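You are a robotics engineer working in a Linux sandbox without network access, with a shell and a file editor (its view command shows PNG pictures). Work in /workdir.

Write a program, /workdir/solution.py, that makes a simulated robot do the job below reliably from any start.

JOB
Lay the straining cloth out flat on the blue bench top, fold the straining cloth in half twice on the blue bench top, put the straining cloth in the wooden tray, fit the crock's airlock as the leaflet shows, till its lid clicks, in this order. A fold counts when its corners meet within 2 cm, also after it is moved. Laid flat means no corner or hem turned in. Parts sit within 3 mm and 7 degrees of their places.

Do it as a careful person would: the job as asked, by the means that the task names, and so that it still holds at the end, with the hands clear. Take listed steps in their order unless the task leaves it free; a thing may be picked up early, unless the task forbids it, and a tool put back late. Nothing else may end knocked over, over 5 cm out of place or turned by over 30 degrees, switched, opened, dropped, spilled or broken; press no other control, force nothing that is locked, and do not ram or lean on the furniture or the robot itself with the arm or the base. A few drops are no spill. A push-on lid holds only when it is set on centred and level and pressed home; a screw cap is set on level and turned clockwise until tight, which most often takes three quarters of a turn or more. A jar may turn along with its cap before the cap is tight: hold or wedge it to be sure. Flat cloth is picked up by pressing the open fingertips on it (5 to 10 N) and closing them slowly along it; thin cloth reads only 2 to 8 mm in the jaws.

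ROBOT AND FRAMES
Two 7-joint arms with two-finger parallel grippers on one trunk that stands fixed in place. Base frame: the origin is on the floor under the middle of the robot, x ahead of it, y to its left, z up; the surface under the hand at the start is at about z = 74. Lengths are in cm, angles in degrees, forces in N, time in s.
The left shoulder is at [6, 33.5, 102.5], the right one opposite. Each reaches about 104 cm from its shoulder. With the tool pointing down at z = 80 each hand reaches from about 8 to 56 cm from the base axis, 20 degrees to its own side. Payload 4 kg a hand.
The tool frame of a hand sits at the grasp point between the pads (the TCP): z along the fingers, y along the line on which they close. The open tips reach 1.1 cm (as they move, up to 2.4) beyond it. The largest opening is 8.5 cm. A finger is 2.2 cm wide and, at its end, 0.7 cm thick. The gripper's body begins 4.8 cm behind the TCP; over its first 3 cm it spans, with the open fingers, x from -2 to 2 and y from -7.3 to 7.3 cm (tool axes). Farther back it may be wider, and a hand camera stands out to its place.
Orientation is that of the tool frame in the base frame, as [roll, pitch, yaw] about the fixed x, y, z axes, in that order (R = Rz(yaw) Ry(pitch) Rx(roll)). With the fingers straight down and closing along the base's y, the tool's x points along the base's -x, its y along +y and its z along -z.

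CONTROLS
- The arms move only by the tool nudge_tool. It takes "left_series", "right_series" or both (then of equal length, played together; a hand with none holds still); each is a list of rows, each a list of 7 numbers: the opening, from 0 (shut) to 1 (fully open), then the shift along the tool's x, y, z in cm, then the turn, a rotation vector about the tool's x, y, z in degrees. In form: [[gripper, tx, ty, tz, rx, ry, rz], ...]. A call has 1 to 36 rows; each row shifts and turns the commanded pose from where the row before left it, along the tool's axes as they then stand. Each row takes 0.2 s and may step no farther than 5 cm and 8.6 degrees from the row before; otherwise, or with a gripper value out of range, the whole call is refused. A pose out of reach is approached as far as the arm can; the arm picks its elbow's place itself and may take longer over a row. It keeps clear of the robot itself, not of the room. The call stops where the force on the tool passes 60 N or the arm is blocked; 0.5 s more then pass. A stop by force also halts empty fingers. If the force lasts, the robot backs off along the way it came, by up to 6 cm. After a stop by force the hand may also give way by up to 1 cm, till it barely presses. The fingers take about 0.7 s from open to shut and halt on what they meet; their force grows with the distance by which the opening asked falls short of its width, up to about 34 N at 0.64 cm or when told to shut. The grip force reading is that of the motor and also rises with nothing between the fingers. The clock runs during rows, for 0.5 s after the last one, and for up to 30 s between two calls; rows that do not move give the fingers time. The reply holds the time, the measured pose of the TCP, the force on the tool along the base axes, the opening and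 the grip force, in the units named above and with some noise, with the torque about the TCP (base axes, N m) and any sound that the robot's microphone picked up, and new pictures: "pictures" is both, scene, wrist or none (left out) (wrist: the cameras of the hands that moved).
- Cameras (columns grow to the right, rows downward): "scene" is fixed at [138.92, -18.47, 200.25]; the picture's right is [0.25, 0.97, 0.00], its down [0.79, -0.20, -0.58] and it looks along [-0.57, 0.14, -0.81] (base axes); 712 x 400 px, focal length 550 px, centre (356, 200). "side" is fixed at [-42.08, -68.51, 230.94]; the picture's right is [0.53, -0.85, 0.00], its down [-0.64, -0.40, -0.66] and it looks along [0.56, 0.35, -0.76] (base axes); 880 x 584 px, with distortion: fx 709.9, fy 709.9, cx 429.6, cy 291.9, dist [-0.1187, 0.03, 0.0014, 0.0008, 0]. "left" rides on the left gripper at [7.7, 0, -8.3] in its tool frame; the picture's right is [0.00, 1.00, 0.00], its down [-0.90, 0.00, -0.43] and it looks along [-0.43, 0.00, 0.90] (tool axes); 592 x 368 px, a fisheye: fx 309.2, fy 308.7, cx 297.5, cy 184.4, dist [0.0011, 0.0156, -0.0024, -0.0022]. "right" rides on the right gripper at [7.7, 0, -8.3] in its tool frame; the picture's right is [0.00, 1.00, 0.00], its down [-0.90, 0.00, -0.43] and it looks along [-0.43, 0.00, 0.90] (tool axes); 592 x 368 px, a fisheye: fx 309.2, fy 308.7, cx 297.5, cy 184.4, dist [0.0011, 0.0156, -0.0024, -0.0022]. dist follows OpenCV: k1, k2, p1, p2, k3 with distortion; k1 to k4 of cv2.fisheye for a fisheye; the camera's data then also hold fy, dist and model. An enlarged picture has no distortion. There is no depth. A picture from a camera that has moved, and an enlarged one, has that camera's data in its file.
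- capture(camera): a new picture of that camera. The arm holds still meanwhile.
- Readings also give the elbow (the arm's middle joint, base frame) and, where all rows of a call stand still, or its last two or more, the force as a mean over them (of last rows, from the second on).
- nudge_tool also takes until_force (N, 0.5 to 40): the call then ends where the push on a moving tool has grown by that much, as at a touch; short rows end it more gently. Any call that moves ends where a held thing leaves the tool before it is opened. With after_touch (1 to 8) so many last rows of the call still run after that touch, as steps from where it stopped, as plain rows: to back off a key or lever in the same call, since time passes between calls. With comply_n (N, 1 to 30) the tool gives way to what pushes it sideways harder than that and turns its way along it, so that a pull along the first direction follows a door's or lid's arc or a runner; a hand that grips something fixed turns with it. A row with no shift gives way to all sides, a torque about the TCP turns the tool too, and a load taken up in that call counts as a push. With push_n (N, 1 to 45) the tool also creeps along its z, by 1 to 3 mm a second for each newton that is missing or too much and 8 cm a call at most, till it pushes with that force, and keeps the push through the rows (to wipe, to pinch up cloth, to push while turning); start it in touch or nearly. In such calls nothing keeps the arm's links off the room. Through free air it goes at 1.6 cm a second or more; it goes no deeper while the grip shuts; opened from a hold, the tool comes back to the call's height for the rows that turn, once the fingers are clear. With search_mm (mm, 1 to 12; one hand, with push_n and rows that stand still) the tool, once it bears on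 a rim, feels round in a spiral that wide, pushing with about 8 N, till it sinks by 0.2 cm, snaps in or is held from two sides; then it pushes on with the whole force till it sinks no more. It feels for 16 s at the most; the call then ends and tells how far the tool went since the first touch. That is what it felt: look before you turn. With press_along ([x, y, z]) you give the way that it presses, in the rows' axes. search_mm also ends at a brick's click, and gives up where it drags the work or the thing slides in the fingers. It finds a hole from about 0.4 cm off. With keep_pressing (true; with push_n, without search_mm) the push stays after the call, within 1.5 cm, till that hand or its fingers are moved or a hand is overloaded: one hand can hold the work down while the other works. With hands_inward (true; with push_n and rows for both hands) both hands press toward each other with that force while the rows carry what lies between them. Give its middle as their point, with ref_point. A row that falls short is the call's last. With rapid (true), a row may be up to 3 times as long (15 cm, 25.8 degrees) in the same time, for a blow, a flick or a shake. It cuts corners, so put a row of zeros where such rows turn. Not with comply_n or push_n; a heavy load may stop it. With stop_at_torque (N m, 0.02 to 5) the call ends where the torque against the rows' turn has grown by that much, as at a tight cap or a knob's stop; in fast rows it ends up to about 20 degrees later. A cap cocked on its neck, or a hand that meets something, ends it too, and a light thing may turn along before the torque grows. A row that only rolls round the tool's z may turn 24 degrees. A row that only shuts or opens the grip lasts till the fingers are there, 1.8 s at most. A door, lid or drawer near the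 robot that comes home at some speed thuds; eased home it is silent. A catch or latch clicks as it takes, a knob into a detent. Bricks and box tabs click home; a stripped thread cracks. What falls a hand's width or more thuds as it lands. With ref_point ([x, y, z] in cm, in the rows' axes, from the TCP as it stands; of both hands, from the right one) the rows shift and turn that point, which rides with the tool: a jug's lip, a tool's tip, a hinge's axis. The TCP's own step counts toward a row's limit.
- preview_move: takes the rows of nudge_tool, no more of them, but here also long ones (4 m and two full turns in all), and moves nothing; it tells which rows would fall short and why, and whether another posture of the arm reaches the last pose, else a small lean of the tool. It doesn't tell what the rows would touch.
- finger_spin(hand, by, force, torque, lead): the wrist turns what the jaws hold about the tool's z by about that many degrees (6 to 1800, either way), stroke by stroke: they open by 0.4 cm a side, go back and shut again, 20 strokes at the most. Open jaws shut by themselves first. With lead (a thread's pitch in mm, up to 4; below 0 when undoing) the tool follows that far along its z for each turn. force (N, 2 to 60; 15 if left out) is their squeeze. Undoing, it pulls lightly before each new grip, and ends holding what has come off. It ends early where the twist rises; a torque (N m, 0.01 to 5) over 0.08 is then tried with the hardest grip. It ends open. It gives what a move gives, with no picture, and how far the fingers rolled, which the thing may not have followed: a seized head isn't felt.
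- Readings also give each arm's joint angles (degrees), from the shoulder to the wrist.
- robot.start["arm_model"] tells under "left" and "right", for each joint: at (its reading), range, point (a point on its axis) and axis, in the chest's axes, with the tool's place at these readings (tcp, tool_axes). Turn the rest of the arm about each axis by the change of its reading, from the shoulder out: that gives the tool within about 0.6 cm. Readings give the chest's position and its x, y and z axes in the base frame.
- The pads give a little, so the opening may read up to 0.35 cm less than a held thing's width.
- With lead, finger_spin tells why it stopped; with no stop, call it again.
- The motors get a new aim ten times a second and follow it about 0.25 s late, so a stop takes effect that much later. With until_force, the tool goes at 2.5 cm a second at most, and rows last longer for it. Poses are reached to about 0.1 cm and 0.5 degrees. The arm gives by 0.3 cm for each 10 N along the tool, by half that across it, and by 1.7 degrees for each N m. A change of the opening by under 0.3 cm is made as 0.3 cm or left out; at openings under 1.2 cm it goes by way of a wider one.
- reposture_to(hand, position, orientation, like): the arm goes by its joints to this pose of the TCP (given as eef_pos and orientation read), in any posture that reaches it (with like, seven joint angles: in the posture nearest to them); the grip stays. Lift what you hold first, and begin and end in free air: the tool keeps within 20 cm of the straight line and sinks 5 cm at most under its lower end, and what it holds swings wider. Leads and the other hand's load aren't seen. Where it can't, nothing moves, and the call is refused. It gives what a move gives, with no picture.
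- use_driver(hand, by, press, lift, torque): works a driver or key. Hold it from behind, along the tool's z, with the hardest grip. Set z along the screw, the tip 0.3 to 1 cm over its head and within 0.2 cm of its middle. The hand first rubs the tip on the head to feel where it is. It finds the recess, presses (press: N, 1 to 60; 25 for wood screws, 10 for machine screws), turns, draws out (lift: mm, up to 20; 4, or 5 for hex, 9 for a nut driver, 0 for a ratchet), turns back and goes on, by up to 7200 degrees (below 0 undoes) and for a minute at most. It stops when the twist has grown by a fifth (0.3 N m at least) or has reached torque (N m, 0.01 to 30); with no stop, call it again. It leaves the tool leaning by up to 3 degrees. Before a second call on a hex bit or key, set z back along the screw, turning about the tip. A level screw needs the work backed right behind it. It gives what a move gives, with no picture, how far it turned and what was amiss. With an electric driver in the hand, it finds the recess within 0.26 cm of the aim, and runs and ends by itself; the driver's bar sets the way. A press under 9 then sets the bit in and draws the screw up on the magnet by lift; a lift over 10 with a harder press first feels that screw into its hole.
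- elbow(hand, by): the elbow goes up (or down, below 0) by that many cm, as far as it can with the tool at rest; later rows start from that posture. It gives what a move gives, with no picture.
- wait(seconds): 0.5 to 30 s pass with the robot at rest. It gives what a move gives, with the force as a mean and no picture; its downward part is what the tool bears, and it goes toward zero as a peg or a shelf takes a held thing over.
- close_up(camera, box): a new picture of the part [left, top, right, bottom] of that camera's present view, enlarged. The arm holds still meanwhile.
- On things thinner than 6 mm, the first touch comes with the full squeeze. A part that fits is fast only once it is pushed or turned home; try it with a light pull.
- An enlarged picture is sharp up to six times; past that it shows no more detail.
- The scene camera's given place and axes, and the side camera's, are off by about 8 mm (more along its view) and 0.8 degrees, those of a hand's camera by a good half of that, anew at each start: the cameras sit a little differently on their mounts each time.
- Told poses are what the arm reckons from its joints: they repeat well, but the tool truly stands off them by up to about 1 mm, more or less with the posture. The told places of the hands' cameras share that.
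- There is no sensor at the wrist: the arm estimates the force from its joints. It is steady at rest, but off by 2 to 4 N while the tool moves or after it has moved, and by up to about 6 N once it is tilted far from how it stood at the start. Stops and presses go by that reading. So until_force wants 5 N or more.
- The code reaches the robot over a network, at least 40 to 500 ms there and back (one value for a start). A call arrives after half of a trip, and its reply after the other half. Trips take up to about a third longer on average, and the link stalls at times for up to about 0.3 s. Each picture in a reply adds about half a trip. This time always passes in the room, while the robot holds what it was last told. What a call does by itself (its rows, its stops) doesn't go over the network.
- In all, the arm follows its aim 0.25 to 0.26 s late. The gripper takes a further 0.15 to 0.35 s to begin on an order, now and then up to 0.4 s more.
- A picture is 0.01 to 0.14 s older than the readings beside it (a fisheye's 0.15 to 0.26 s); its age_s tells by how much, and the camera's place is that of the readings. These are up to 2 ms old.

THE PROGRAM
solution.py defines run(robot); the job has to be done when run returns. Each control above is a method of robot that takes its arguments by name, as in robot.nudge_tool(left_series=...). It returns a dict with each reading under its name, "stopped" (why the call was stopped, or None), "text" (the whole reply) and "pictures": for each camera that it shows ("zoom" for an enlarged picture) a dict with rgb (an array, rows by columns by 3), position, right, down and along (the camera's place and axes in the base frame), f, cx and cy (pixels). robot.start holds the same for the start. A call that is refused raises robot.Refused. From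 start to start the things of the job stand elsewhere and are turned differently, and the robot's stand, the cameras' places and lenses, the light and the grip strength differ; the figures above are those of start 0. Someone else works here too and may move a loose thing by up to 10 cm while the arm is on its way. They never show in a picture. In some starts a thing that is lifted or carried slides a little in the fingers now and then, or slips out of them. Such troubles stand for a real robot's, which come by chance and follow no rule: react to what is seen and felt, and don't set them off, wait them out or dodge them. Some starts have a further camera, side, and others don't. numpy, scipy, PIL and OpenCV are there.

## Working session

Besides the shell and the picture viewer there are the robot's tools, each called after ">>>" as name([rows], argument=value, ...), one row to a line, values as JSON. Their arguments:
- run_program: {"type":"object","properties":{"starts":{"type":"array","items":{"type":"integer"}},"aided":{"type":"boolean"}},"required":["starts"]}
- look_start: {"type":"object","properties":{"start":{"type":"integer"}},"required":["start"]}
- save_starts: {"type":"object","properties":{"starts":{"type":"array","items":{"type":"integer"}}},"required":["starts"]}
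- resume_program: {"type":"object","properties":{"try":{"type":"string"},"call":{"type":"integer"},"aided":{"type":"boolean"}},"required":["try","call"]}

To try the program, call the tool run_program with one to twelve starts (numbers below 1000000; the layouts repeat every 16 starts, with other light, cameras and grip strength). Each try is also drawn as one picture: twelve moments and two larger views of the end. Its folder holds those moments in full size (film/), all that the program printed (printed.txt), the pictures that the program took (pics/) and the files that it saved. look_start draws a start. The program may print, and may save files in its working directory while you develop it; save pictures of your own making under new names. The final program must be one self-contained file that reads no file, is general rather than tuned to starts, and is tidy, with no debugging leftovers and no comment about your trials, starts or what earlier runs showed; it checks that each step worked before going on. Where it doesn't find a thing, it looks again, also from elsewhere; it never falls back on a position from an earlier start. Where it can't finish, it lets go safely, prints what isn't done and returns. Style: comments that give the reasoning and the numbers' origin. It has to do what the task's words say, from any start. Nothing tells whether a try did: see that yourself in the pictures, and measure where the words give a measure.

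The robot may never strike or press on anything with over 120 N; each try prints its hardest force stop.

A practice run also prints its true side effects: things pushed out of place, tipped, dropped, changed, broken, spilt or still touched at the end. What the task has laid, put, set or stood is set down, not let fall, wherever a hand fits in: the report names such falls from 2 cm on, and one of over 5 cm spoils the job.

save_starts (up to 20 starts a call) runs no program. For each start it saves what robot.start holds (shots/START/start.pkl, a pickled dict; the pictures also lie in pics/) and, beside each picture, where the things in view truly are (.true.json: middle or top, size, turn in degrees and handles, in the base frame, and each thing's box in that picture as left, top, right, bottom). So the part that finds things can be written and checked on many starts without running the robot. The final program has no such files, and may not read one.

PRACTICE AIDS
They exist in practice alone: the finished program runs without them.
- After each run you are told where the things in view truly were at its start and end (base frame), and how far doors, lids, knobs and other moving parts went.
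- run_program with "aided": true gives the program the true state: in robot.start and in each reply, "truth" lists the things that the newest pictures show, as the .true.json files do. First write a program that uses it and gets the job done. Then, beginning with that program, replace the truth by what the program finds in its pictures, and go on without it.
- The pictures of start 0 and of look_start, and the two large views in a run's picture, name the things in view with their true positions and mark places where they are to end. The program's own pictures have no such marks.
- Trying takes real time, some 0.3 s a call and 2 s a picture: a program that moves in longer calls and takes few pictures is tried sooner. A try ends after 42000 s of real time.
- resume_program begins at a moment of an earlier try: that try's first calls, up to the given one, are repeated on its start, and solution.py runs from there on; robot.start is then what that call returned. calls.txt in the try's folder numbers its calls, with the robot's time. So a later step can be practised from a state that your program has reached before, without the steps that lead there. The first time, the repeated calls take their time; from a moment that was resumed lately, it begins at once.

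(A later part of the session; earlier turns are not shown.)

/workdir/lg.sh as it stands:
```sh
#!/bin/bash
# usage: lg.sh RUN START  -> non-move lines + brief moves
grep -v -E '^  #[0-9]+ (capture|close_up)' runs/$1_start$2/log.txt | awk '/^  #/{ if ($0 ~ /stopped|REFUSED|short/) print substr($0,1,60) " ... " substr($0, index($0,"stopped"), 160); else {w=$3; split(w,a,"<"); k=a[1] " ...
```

View /workdir/v/a.png

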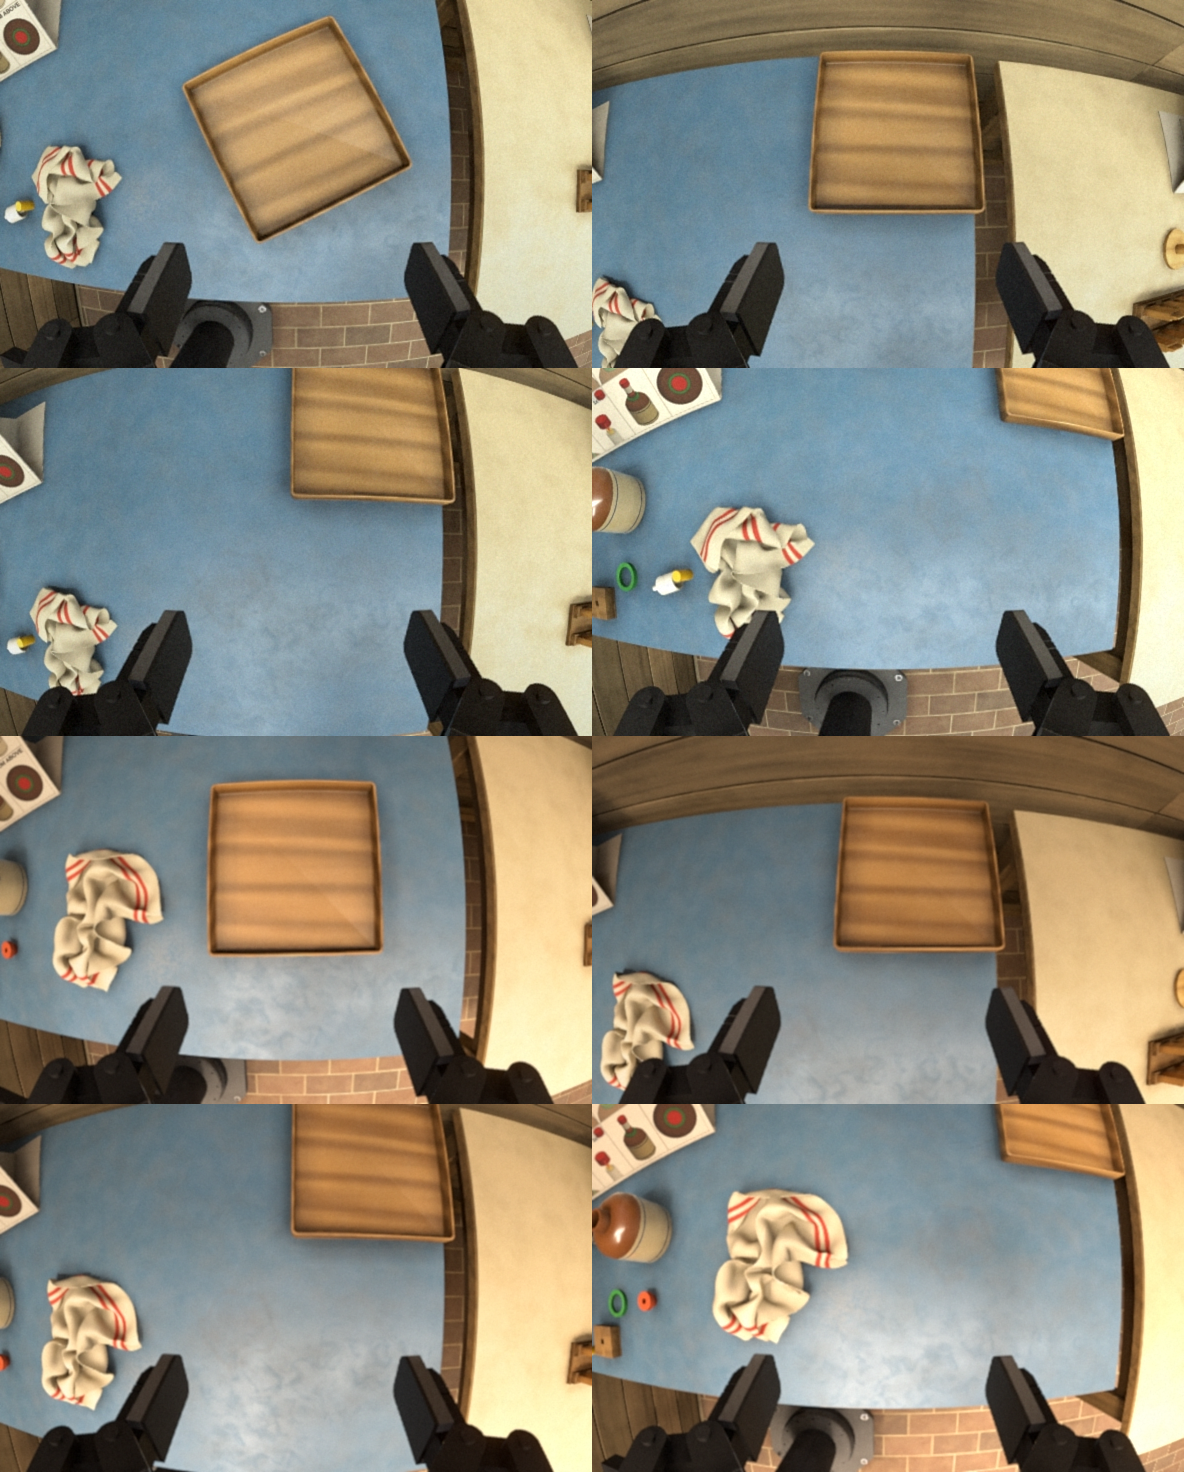

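```bash
cd /workdir && ./lg.sh 016 22 | sed -n 1,135p | grep -v '^ROUND' | cut -c1-220
```

```text
#1 t3.3 survey
crock 0.8 ring 0.66 lid 0.87 block 0.78 bung 0.35 cup 0.87 float 0.88   #7 t12.5 measure_edge<survey | r p[34.2, -15.1, 89.5] F[1, 0, 0] g8.52/0 J[27, 12, -12, 127, 16, 34, -52]
LAYOUT None
lane -19.87367670603085 bench Bench(edge=np.float64(31.94793027802082), right=np.float64(-62.67367670603085), left=np.float64(62.92632329396915)) Tray(centre=array([ 58.4 , -30.35]), angle=np.float64(6.0), size=array([26
#9 t16.0 see_tray<move_tray<put_cloth_away
#11 t19.4 move_tray<put_cloth_away<put_cloth_away
#16 t32.9 see_tray<move_tray<put_cloth_away
#18 t37.0 see_cloth<lay_flat<put_cloth_away
SEEN open 0.28 None 
     TRUE [[45.5, 1.9, 74.1], [44.0, -8.5, 75.9], [57.1, -10.3, 74.2], [64.2, 11.6, 74.1]] top 80.9 open 0.28
SIDES [('hem', 1.7)]
#20 t41.3 pinch<pinch_pass<pinch_best_side
#25 t51.0 squeeze<pinch<pinch_pass
#26 t55.9 pinch_pass<pinch_best_side<lay_flat
  #27 t59.0 pinch_pass<pinch_best_side<lay_flat | l p[41.5,  ... stopped in row 12 (right hand): the force on the tool changed by as much as was asked; the commanded pose now lies on the row's line, as far along as the t
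PEEK taut TRUE [[40.1, -26.1, 87.3], [30.8, -28.3, 98.7], [38.2, -32.6, 112.9], [37.7, -7.1, 112.8]] top 115.9 open 0.18
#31 t69.8 let_go<pinch_pass<pinch_best_side
#32 t74.7 see_cloth<lay_flat<put_cloth_away
SEEN open 0.47 angle 24.0 size [39.  34.4] gaps [ 0.1 18.3 15.4  4.7] sides [-0.1  0.   0.   0. ] spill 1.1 corners [[42.9, -21.6], [56.8, -52.9], [92.4, -37.0], [78.4, -5.6]] 
     TRUE [[42.9, -21.4, 74.3], [51.2, -28.0, 75.6], [68.3, -34.7, 75.3], [70.3, -7.6, 74.1]] top 78.4 open 0.47
SIDES [('near', 21.3), ('right', 28.4), ('left', 4.9), ('far', 13.9)]
#34 t82.3 pinch<pinch_pass<pinch_best_side
#39 t91.8 squeeze<pinch<pinch_pass
#40 t96.4 pinch_pass<pinch_best_side<lay_flat
  #41 t97.8 pinch_pass<pinch_best_side<lay_flat | l p[41.4,  ... stopped in row 3 (right hand): the force on the tool changed by as much as was asked; the commanded pose now lies on the row's line, as far along as the to
PEEK taut TRUE [[39.2, -33.2, 111.4], [45.3, -38.8, 86.0], [42.8, -3.5, 82.4], [37.7, -4.7, 107.9]] top 114.7 open 0.18
#45 t108.7 let_go<pinch_pass<pinch_best_side
#46 t112.8 see_cloth<lay_flat<put_cloth_away
SEEN open 0.77 angle 4.0 size [34.4 39. ] gaps [0.2 0.2 8.1 6.9] sides [-0.7 -0.5 -0.  -0.8] spill 0.4 corners [[46.2, -1.5], [48.5, -39.7], [82.3, -37.4], [79.6, 1.5]] 
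     TRUE [[68.7, -36.4, 74.3], [48.8, -39.5, 74.1], [46.1, -0.6, 74.1], [71.0, 0.9, 76.7]] top 76.9 open 0.76
#48 t117.8 slide<slide_to_edge<at_edge
PEEK slid TRUE [[50.6, -39.8, 74.4], [30.2, -41.6, 74.0], [30.4, -2.9, 73.0], [55.9, -2.1, 75.3]] top 76.0 open 0.79
#53 t130.3 see_cloth<see_again<at_edge
SEEN open 0.77 angle -0.5 size [34.4 39. ] gaps [0.1 0.2 8.7 5.9] sides [-0.9  0.  -0.  -0.7] spill 0.9 corners [[31.0, -3.8], [29.9, -41.9], [64.3, -42.0], [64.7, -3.0]] 
     TRUE [[50.6, -39.8, 74.4], [30.2, -41.6, 74.0], [30.4, -2.9, 73.0], [55.9, -2.1, 75.3]] top 76.0 open 0.79
#55 t135.6 slide<slide_to_edge<at_edge
PEEK slid TRUE [[50.6, -39.8, 74.3], [30.2, -41.6, 74.0], [30.0, -3.0, 72.5], [55.3, -2.0, 75.3]] top 76.0 open 0.79
#60 t145.6 see_cloth<see_again<at_edge
SEEN open 0.77 angle -0.5 size [34.4 39. ] gaps [0.5 0.2 8.8 6.5] sides [-0.8  0.  -0.   0. ] spill 0.9 corners [[30.3, -3.7], [29.9, -41.9], [64.4, -42.0], [64.7, -3.0]] 
     TRUE [[50.6, -39.8, 74.3], [30.2, -41.6, 74.0], [30.0, -3.0, 72.5], [55.3, -2.0, 75.3]] top 76.0 open 0.79
#62 t150.3 take_corners<face_pass<lay_flat
#63 t151.3 lift_elbow<take_corners<face_pass
#64 t154.7 take_corners<face_pass<lay_flat
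#65 t156.0 lift_elbow<take_corners<face_pass
#66 t157.3 take_corners<face_pass<lay_flat
#68 t164.3 squeeze<take_corners<face_pass
PEEK faced TRUE [[48.9, -39.9, 74.4], [30.2, -41.9, 75.3], [29.5, -2.8, 75.6], [54.9, -2.2, 75.2]] top 75.9 open 0.77
#70 t168.0 face_pass<lay_flat<put_cloth_away
PEEK down TRUE [[33.5, -40.9, 74.1], [66.9, -40.9, 77.2], [66.9, -4.4, 77.9], [34.4, -1.8, 74.1]] top 77.9 open 0.99
#74 t181.2 let_go_of_faces<face_pass<lay_flat
PEEK free TRUE [[33.6, -40.9, 74.1], [68.3, -41.8, 74.1], [68.8, -3.0, 74.1], [34.4, -1.8, 74.1]] top 74.6 open 1.0
#78 t191.7 rest<let_go_of_faces<face_pass
#80 t204.6 see_cloth<lay_flat<put_cloth_away
SEEN open 1.00 angle -1.5 size [34.4 39. ] gaps [0.1 0.  0.1 0.3] sides [-0.5 -0.1 -0.2 -0.4] spill 0.2 corners [[34.4, -2.6], [33.4, -41.1], [67.7, -42.1], [68.3, -3.3]] 
     TRUE [[33.6, -40.9, 74.1], [68.3, -41.8, 74.1], [68.8, -3.0, 74.1], [34.4, -1.8, 74.1]] top 74.6 open 1.0
#82 t209.6 slide<slide_to_edge<at_edge
PEEK slid TRUE [[30.4, -41.9, 73.3], [65.1, -42.0, 74.1], [64.6, -2.9, 74.1], [30.2, -2.9, 73.5]] top 74.6 open 1.0
#87 t220.0 see_cloth<see<see_again
SEEN open 0.99 angle 0.0 size [34.4 39. ] gaps [0.1 0.1 0.  0.2] sides [-0.5 -0.4  0.1 -0.5] spill 0.2 corners [[30.3, -3.6], [30.6, -42.1], [64.6, -42.3], [64.2, -3.2]] 
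     TRUE [[30.4, -41.9, 73.3], [65.1, -42.0, 74.1], [64.6, -2.9, 74.1], [30.2, -2.9, 73.5]] top 74.6 open 1.0
#89 t223.9 take_corners<fold<fold_twice
#90 t224.9 lift_elbow<take_corners<fold
#91 t228.8 take_corners<fold<fold_twice
#92 t230.1 lift_elbow<take_corners<fold
#93 t231.6 take_corners<fold<fold_twice
PEEK faced TRUE [[30.3, -42.1, 75.2], [64.6, -42.2, 74.1], [64.6, -3.1, 74.1], [30.1, -2.7, 75.5]] top 75.5 open 1.0
#96 t240.4 fold<fold_twice<put_cloth_away
PEEK down TRUE [[63.8, -41.0, 77.4], [65.0, -42.0, 74.1], [64.5, -3.1, 74.2], [63.3, -3.8, 78.2]] top 78.2 open 0.5
#99 t247.1 let_go_of_faces<fold<fold_twice
PEEK free TRUE [[65.1, -41.9, 74.3], [65.0, -41.8, 74.1], [64.5, -3.1, 74.2], [64.7, -2.4, 74.3]] top 74.6 open 0.51
#103 t256.9 rest<let_go_of_faces<fold
#105 t269.1 see_cloth<see<fold
SEEN open 0.51 angle 0.5 size [17.2 39. ] gaps [0.1 0.1 0.  0.1] sides [ 0.8 -0.2  0.3 -0.3] spill 0.4 corners [[47.3, -2.9], [47.6, -42.7], [64.6, -42.3], [64.2, -3.0]] 
     TRUE [[65.1, -41.9, 74.3], [65.0, -41.8, 74.1], [64.5, -3.1, 74.2], [64.7, -2.4, 74.3]] top 74.6 open 0.51
MISSES [1.29 0.71 0.2  0.76]
#107 t275.4 slide<quarter_turn<fold_twice
PEEK slid TRUE [[73.9, -3.4, 74.2], [74.0, -3.6, 74.1], [35.3, -3.9, 74.3], [34.6, -3.7, 74.4]] top 74.7 open 0.51
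  #113 t290.3 see_cloth<see<quarter_turn | l p[37.5, -16.8,  ...   #113 t290.3 see_cloth<see<quarter_turn | l p[37.5, -16.8, 90.1] F[2, 1, 0] g0.00/24 J[72, 39, 23, 81, -16, 54, -91] | r p[66.8, -9.9, 92.8] F[0, -1, -1] 
  #114 t291.8 rest<see_cloth<see | l p[37.5, -16.8, 91.8] F[ ...   #114 t291.8 rest<see_cloth<see | l p[37.5, -16.8, 91.8] F[0, 1, -1] g8.52/0 J[72, 38, 24, 80, -16, 55, -92] | r p[65.9, -10.3, 95.4] F[0, 0, 1] g8.52/0 J
  #115 t292.8 rest<see_cloth<see | l p[37.5, -16.8, 91.9] F[ ...   #115 t292.8 rest<see_cloth<see | l p[37.5, -16.8, 91.9] F[0, 1, -1] g8.52/0 J[72, 38, 24, 79, -16, 56, -92] | left hand out of reach, approached as far a
#116 t295.1 rest<see_cloth<see
#118 t303.9 see_cloth<see<quarter_turn
SEEN open 0.50 angle 0.5 size [39.  17.2] gaps [0.1 0.2 0.1 0.3] sides [-0.2  0.7 -0.2  0.4] spill 0.6 corners [[34.4, -4.3], [33.6, -21.3], [73.3, -20.9], [73.8, -3.9]] 
     TRUE [[73.9, -3.4, 74.2], [74.0, -3.6, 74.1], [35.3, -3.9, 74.3], [34.6, -3.7, 74.4]] top 74.7 open 0.51
#120 t309.4 slide<slide_to_edge<at_edge
PEEK slid TRUE [[69.8, -2.8, 74.2], [69.9, -3.0, 74.1], [30.9, -4.1, 74.1], [30.3, -4.0, 74.1]] top 74.6 open 0.5
#125 t320.4 see_cloth<see<see_again
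SEEN open 0.50 angle 1.5 size [39.  17.2] gaps [0.1 0.1 0.1 0.2] sides [-0.5  0.1 -0.1  0.4] spill 0.4 corners [[30.2, -4.6], [30.5, -21.3], [69.6, -20.3], [69.6, -3.2]] 
     TRUE [[69.8, -2.8, 74.2], [69.9, -3.0, 74.1], [30.9, -4.1, 74.1], [30.3, -4.0, 74.1]] top 74.6 open 0.5
#127 t324.7 take_corners<fold<fold_twice
#128 t326.1 lift_elbow<take_corners<fold
#130 t330.9 take_corners<fold<fold_twice
#131 t332.5 lift_elbow<take_corners<fold
#132 t334.0 take_corners<fold<fold_twice
#136 t343.6 squeeze<take_corners<fold
PEEK faced TRUE [[69.6, -2.8, 74.2], [69.7, -3.0, 74.1], [30.9, -3.9, 75.5], [30.3, -3.8, 75.6]] top 75.6 open 0.51
#138 t347.8 fold<fold_twice<put_cloth_away
PEEK down TRUE [[69.5, -2.7, 74.5], [69.6, -2.9, 74.1], [68.7, -4.0, 77.9], [68.9, -3.9, 78.0]] top 78.0 open 0.25
#146 t360.4 let_go_of_faces<fold<fold_twice
PEEK free TRUE [[71.3, -5.6, 74.2], [71.4, -5.7, 74.1], [71.6, -6.0, 74.5], [72.2, -6.3, 74.4]] top 75.7 open 0.26
#150 t370.4 rest<let_go_of_faces<fold
#152 t382.1 see_cloth<see<fold
SEEN open 0.25 angle -7.0 size [19.5 17.2] gaps [0.3 0.1 0.2 0.4] sides [-0.2 -0.4 -0.2  0.4] spill 0.3 corners [[51.8, -3.8], [50.4, -20.7], [69.3, -23.2], [71.5, -6.3]] 
     TRUE [[71.3, -5.6, 74.2], [71.4, -5.7, 74.1], [71.6, -6.0, 74.5], [72.2, -6.3, 74.4]] top 75.7 open 0.26
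MISSES [ 0.31 -0.51 -0.14  1.39]
#156 t390.2 slide<slide_to_edge<at_edge
PEEK slid TRUE [[49.6, -4.8, 74.3], [49.6, -4.9, 74.1], [49.8, -5.2, 74.5], [50.4, -5.4, 74.4]] top 75.6 open 0.26
#161 t403.5 see_cloth<see<see_again
SEEN open 0.25 angle -2.0 size [19.5 17.2] gaps [0.1 0.2 0.2 0.5] sides [-0.4  0.  -0.2  0.5] spill 0.4 corners [[29.9, -4.9], [29.6, -21.7], [49.1, -22.6], [49.9, -5.6]] 
     TRUE [[49.6, -4.8, 74.3], [49.6, -4.9, 74.1], [49.8, -5.2, 74.5], [50.4, -5.4, 74.4]] top 75.6 open 0.26
#165 t409.6 see_tray<move_tray<put_in_tray
#167 t413.7 move_tray<put_in_tray<put_cloth_away
#172 t428.8 see_tray<move_tray<put_in_tray
#174 t432.9 take_corners<put_in_tray<put_cloth_away
#175 t434.2 lift_elbow<take_corners<put_in_tray
#177 t438.4 take_corners<put_in_tray<put_cloth_away
#178 t439.9 lift_elbow<take_corners<put_in_tray
#179 t442.0 take_corners<put_in_tray<put_cloth_away
#181 t449.7 squeeze<take_corners<put_in_tray
PEEK faced TRUE [[49.4, -4.6, 74.2], [49.4, -4.8, 74.1], [49.4, -5.1, 74.5], [49.9, -5.3, 74.4]] top 75.8 open 0.26
#183 t453.6 put_in_tray<put_cloth_away<put_cloth_away
PEEK over TRUE [[78.6, -3.0, 82.4], [77.4, -3.1, 82.5], [79.7, -2.5, 83.7], [79.0, -3.7, 82.3]] top 101.8 open 0.05
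PEEK down TRUE [[75.0, -2.8, 74.5], [73.8, -3.0, 74.5], [75.5, -2.8, 74.9], [75.2, -3.5, 74.7]] top 78.9 open 0.23
#188 t469.2 let_go_of_faces<put_in_tray<put_cloth_away
PEEK free TRUE [[75.1, -2.8, 74.5], [73.8, -3.0, 74.5], [75.6, -2.8, 74.9], [75.2, -3.5, 74.7]] top 77.3 open 0.24
#191 t474.2 rest<let_go_of_faces<put_in_tray
#193 t484.3 lift_elbow<rest<let_go_of_faces
#194 t486.4 see_tray<check_in_tray<put_in_tray
SEEN open 0.23 angle -3.0 size [19.5 17.2] gaps [0.2 0.2 0.3 0.1] sides [-0.4 -1.  -0.4 -2.1] spill 0.3 corners [[57.6, -2.3], [56.5, -19.0], [74.9, -19.9], [74.9, -3.2]] 
     TRUE [[75.1, -2.8, 74.5], [73.8, -3.0, 74.5], [75.6, -2.8, 74.9], [75.2, -3.5, 74.7]] top 77.3 open 0.24
#197 t488.9 see_tray<move_tray<put_cloth_away
#199 t492.3 move_tray<put_cloth_away<put_cloth_away
#204 t504.4 see_tray<move_tray<put_cloth_away
CLOTH END 504.4 {'fit the ring', 'fit the bung', 'fit the lid', 'fit the cup', 'fit the float'} {'name': 'straining cloth', 'centre': [56.7, -30.2, 75.0], 'corners': [[47.6, -22.8, 75.1], [48.4, -39.1, 76.5], [67.4, -37.
#206 t506.6 rest
```

```bash
cd /workdir && cat cm.py; python3 cm.py 016 200 16 17 18 22 25 27 29 31
```

```text
import sys,glob,cv2,numpy as np
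# cm.py run starts... : one row of cloth looks per start
run=sys.argv[1]; rows=[]; W=int(sys.argv[2]); n=1200//W
for s in sys.argv[3:]:
    fs=sorted(glob.glob('runs/%s_start%s/c*.jpg'%(run,s))); ims=[]
    for f in fs:
        im=cv2.resize(cv2.imread(f),(W,W),interpolation=cv2.INTER_AREA); cv2.putText(im,'%s:%s'%(s,f[-7:-4]),(2,12),0,0.45,(0,0,255),1); ims.append(im)
    while len(ims)%n: ims.append(np.zeros((W,W,3),np.uint8))
    rows+=[np.hstack(ims[k:k+n]) for k in range(0,len(ims),n)]
cv2.imwrite('v/cm.png',np.vstack(rows))
```

```bash
cd /workdir && python3 cm.py 016 200 16 17 18 25 && cp v/cm.png v/cm1.png && python3 cm.py 016 200 27 29 31 22 && cp v/cm.png v/cm2.png
```

```text
(no output)
```

View /workdir/v/cm1.png

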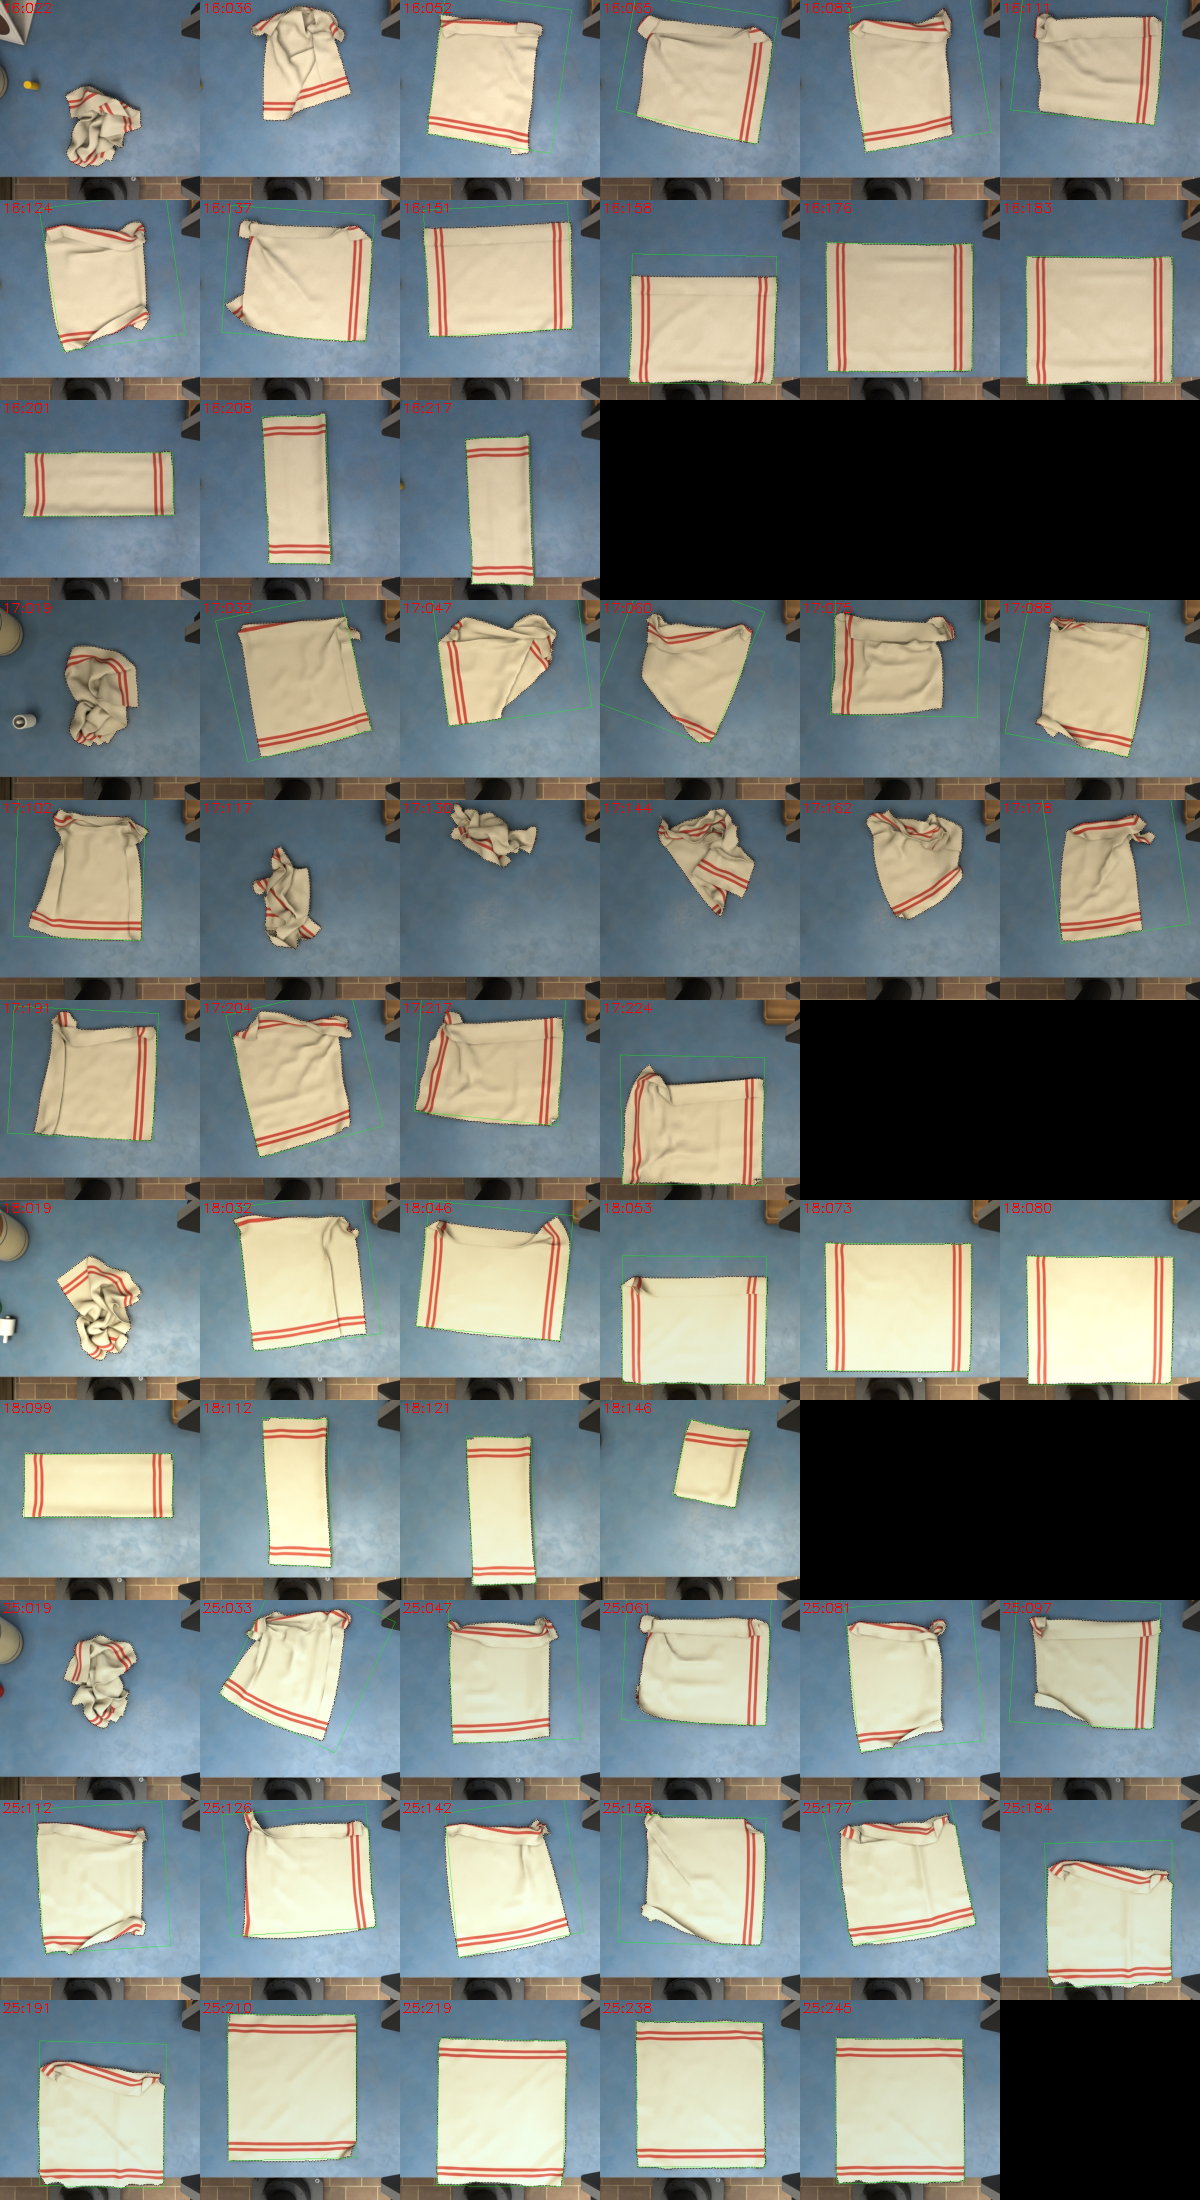

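View /workdir/v/cm2.png

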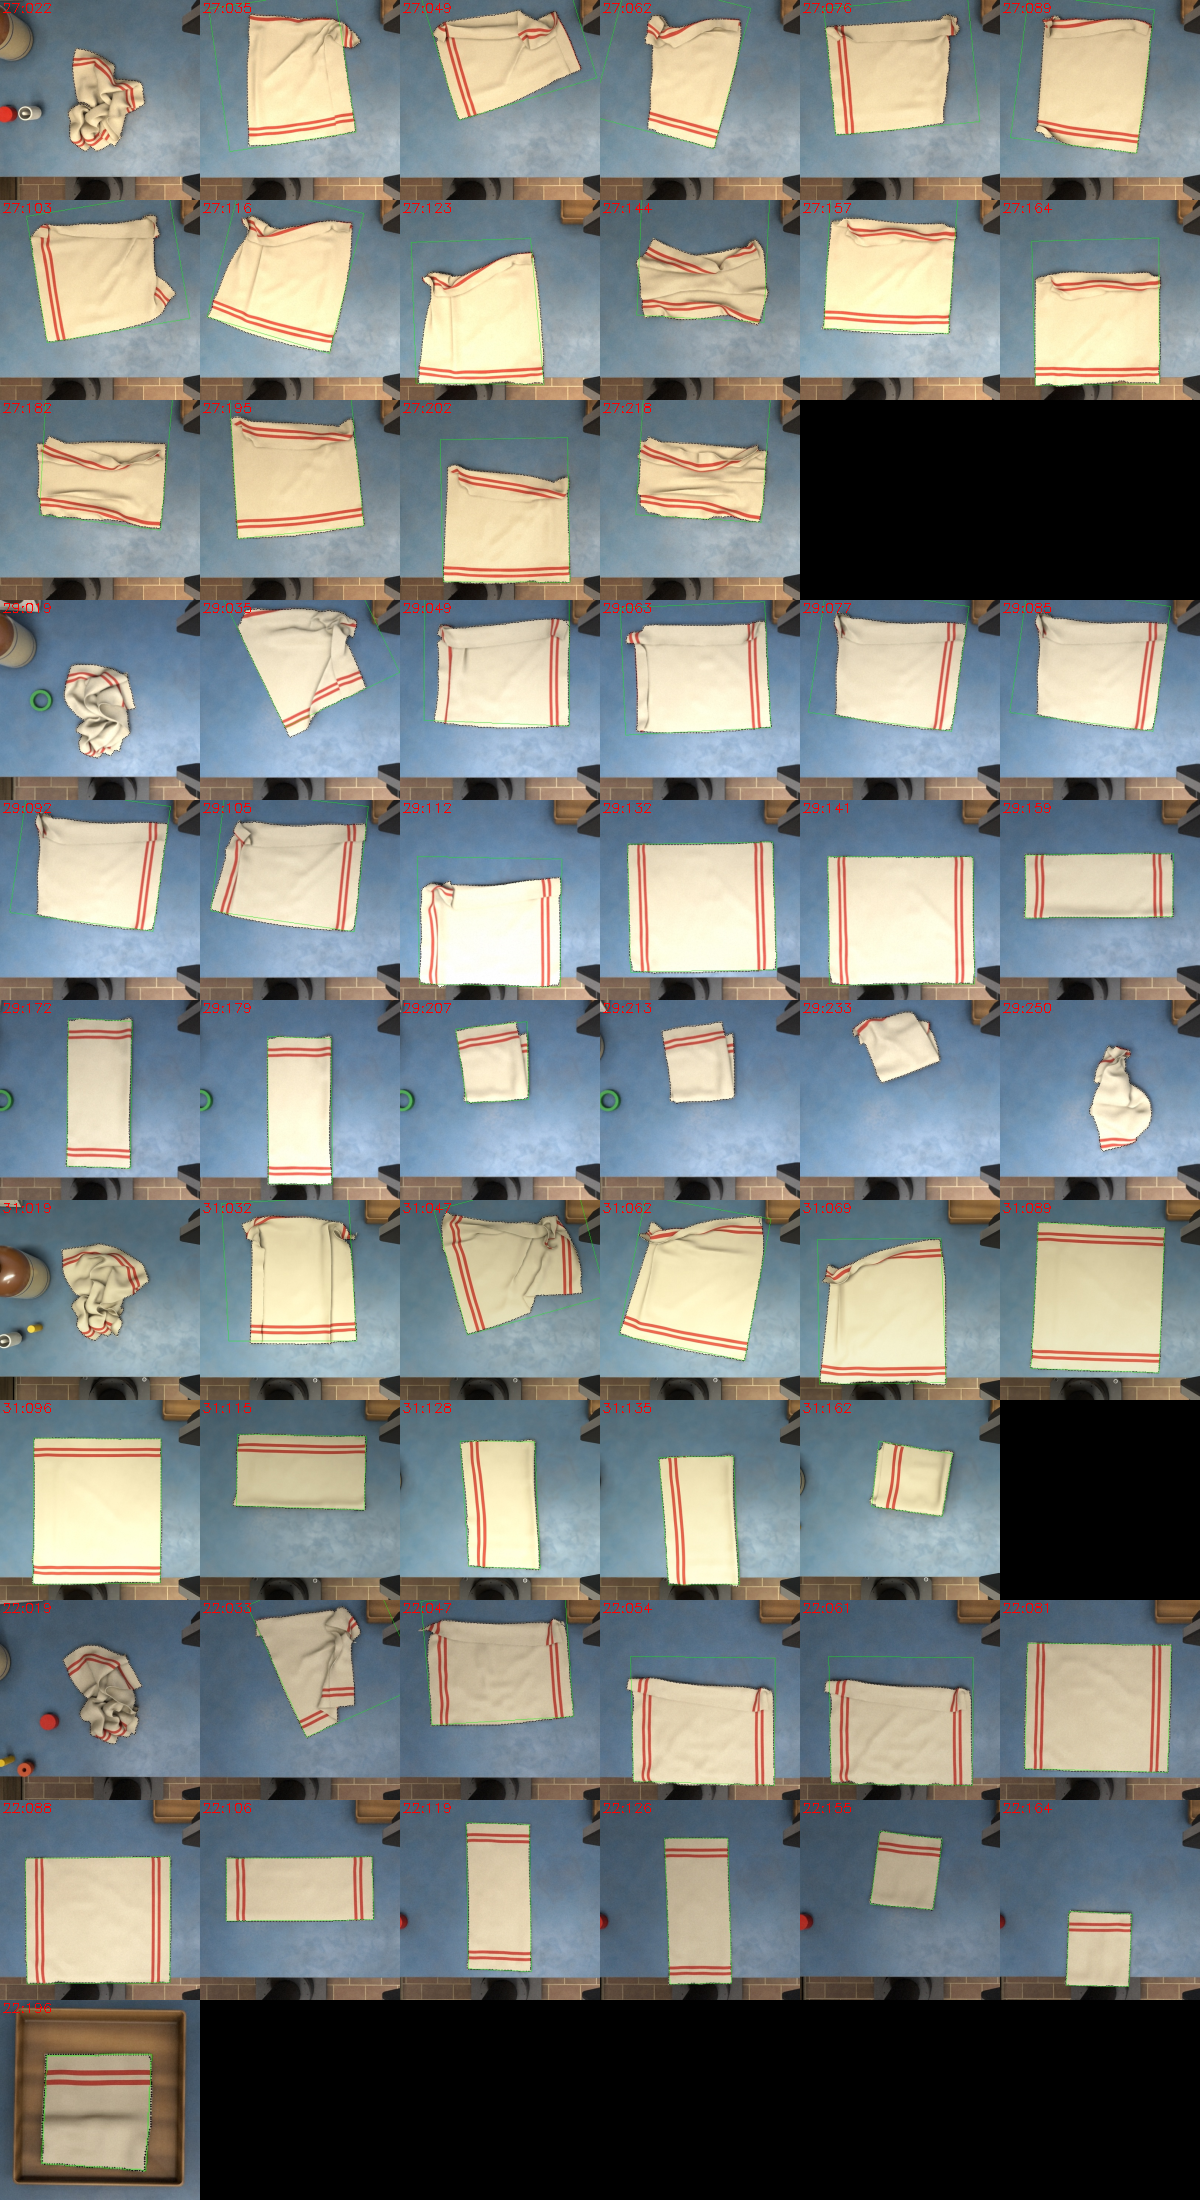

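```bash
cd /workdir && for s in 16 17 18 25 27 29 31; do echo "=== $s"; grep -n -E '^(Laying|Starting|The fingers|Stopped|CLOTH|CRASH|MISSES|[A-Za-z<_>.]*(Error|Trouble|Refused)|Fitting|Again|sunk|END|Done)|REFUSED' runs/016_start$s/log.txt | cut -c1-230; done
```

```text
=== 16
254:MISSES [0.73 0.22 0.12 0.11]
291:Starting over with the cloth: a move was stopped: stopped in row 16 (left hand): the arm was blocked; the commanded pose is now th
310:CLOTH FAILED Traceback (most recent call last):
325:TimeoutError: cloth cap
327:CLOTH END 623.3 {'fit the cup', 'fit the float', 'fold it twice', 'fit the bung', 'lay the cloth flat', 'put it in the tray', 'fit the ring', 'fit the lid'} {'name': 'straining cloth', 'centre': [62.3, -17.4, 75.4], 'corners':
348:sunk ring 2.41 [-0.03  0.01 -0.01]
368:sunk bung 0.53 [-0.03  0.06  0.04]
377:sunk bung 0.34 [0.04 0.03 0.04]
386:sunk bung 0.36 [0.12 0.09 0.02]
395:sunk bung 0.94 [-0.2  -0.05 -0.04]
409:CRASH Traceback (most recent call last):
433:TimeoutError: cap
435:END 721.3
=== 17
318:CLOTH FAILED Traceback (most recent call last):
333:TimeoutError: cloth cap
335:CLOTH END 637.4 {'lay the cloth flat', 'fit the bung', 'fit the cup', 'put it in the tray', 'fit the lid', 'fit the float', 'fold it twice', 'fit the ring'} {'name': 'straining cloth', 'centre': [47.8, -16.4, 74.6], 'corners':
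358:sunk ring 2.39 [ 0.21 -0.15  0.06]
378:sunk bung 1.68 [ 0.1  -0.14  0.13]
402:sunk cup 2.18 [-0.08  0.08  0.02]
404:CRASH Traceback (most recent call last):
429:TimeoutError: cap
431:END 720.8
=== 18
128:MISSES [1.48 1.04 0.51 0.64]
187:MISSES [ 0.06  3.29 -0.55  2.86]
188:Starting over with the cloth: the corners of the fold do not meet
197:Starting over with the cloth: the tray is not to be seen
206:Starting over with the cloth: the tray is not to be seen
215:CLOTH FAILED Traceback (most recent call last):
218:<run_path>.Trouble: three goes at the cloth failed
233:<run_path>.Trouble: the tray is not to be seen
235:CLOTH END 395.4 {'fit the float', 'fit the ring', 'fit the bung', 'fit the lid', 'put it in the tray', 'fold it twice', 'fit the cup'} {'name': 'straining cloth', 'centre': [67.5, -20.0, 74.4], 'corners': [[56.2, -26.6, 75.5],
256:sunk ring 2.3 [-0.07 -0.02 -0.03]
276:sunk bung 0.5 [-0.14 -0.04 -0.03]
285:sunk bung 0.52 [-0.03  0.04 -0.01]
294:sunk bung 0.54 [ 0.09  0.01 -0.01]
303:sunk bung 0.6 [-0.19  0.    0.06]
312:sunk bung 0.5 [-0.03  0.14 -0.05]
321:sunk bung 0.54 [ 0.01 -0.17  0.04]
323:Fitting the airlock: the bung does not go in
347:sunk bung 0.48 [ 0.04 -0.    0.04]
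356:sunk bung 0.5 [-0.04  0.03  0.1 ]
365:sunk bung 0.47 [ 0.13  0.05 -0.  ]
374:sunk bung 1.06 [-0.14  0.05 -0.  ]
392:Fitting the airlock: the bung is not on the crock
406:Stopped: the bung could not be fitted. Not done: fold it twice, put it in the tray, fit the bung, fit the cup, fit the float, fit the lid.
408:END 592.4
=== 25
342:CLOTH FAILED Traceback (most recent call last):
362:TimeoutError: cloth cap
364:CLOTH END 660.4 {'fit the lid', 'fit the bung', 'put it in the tray', 'fit the cup', 'fit the float', 'fit the ring', 'fold it twice'} {'name': 'straining cloth', 'centre': [65.5, -22.5, 74.4], 'corners': [[55.1, -39.4, 74.3],
385:sunk ring 2.36 [ 0.11  0.01 -0.1 ]
405:sunk bung 0.75 [-0.01 -0.    0.03]
411:CRASH Traceback (most recent call last):
435:TimeoutError: cap
437:END 720.5
=== 27
171:Laying the cloth flat: a move was stopped: stopped in row 6 (left hand): the arm was blocked (upper arm on something outsid
223:Laying the cloth flat: a move was stopped: stopped in row 6 (left hand): the arm was blocked (forearm on something outside)
270:Laying the cloth flat: a move was stopped: stopped in row 6 (left hand): the arm was blocked (forearm on something outside)
300:CLOTH FAILED Traceback (most recent call last):
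312:TimeoutError: cloth cap
327:<run_path>.Trouble: the tray is not to be seen
329:CLOTH END 618.8 {'put it in the tray', 'fold it twice', 'fit the ring', 'fit the cup', 'fit the lid', 'fit the bung', 'lay the cloth flat', 'fit the float'} {'name': 'straining cloth', 'centre': [57.0, -35.5, 75.5], 'corners':
350:sunk ring 2.38 [0.09 0.1  0.08]
370:sunk bung 0.72 [0.06 0.09 0.02]
394:Fitting the airlock: the cup is not where it was seen
410:CRASH Traceback (most recent call last):
446:TimeoutError: cap
448:END 721.4
=== 29
100:Laying the cloth flat: a move was stopped: out of reach
112:Laying the cloth flat: a move was stopped: out of reach
208:MISSES [0.33 0.7  0.69 0.57]
268:MISSES [-0.41  3.17  2.14  1.53]
269:Starting over with the cloth: the corners of the fold do not meet
347:CLOTH FAILED Traceback (most recent call last):
362:TimeoutError: cloth cap
364:CLOTH END 650.8 {'fold it twice', 'lay the cloth flat', 'put it in the tray', 'fit the bung', 'fit the float', 'fit the lid', 'fit the cup', 'fit the ring'} {'name': 'straining cloth', 'centre': [53.5, -23.4, 75.9], 'corners':
386:sunk ring 2.33 [-0.11 -0.15  0.08]
406:sunk bung 0.47 [-0.12 -0.22  0.08]
415:sunk bung 0.48 [-0.02  0.03 -0.03]
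424:sunk bung 0.47 [ 0.11 -0.01 -0.  ]
432:CRASH Traceback (most recent call last):
454:TimeoutError: cap
456:END 721.5
=== 31
148:MISSES [0.14 1.62 0.45 0.33]
207:MISSES [ 0.14  0.93 -0.03  2.26]
208:Starting over with the cloth: the corners of the fold do not meet
217:Starting over with the cloth: the tray is not to be seen
226:Starting over with the cloth: the tray is not to be seen
235:CLOTH FAILED Traceback (most recent call last):
238:<run_path>.Trouble: three goes at the cloth failed
253:<run_path>.Trouble: the tray is not to be seen
255:CLOTH END 410.8 {'fit the cup', 'put it in the tray', 'fold it twice', 'fit the ring', 'fit the lid', 'fit the bung', 'fit the float'} {'name': 'straining cloth', 'centre': [63.4, -21.7, 74.6], 'corners': [[54.0, -29.9, 74.9],
276:sunk ring 2.34 [-0.07 -0.13 -0.05]
296:sunk bung 0.49 [-0.   -0.05  0.02]
305:sunk bung 0.48 [-0.04  0.04  0.03]
314:sunk bung 0.5 [ 0.15 -0.06  0.  ]
323:sunk bung 1.11 [-0.1  -0.03 -0.01]
355:sunk cup 2.18 [-0.05  0.07 -0.05]
379:sunk float 2.96 [ 0.02 -0.02  0.03]
399:sunk lid 0.5 [-0.06  0.01  0.07]
408:Done.
410:END 587.0
```

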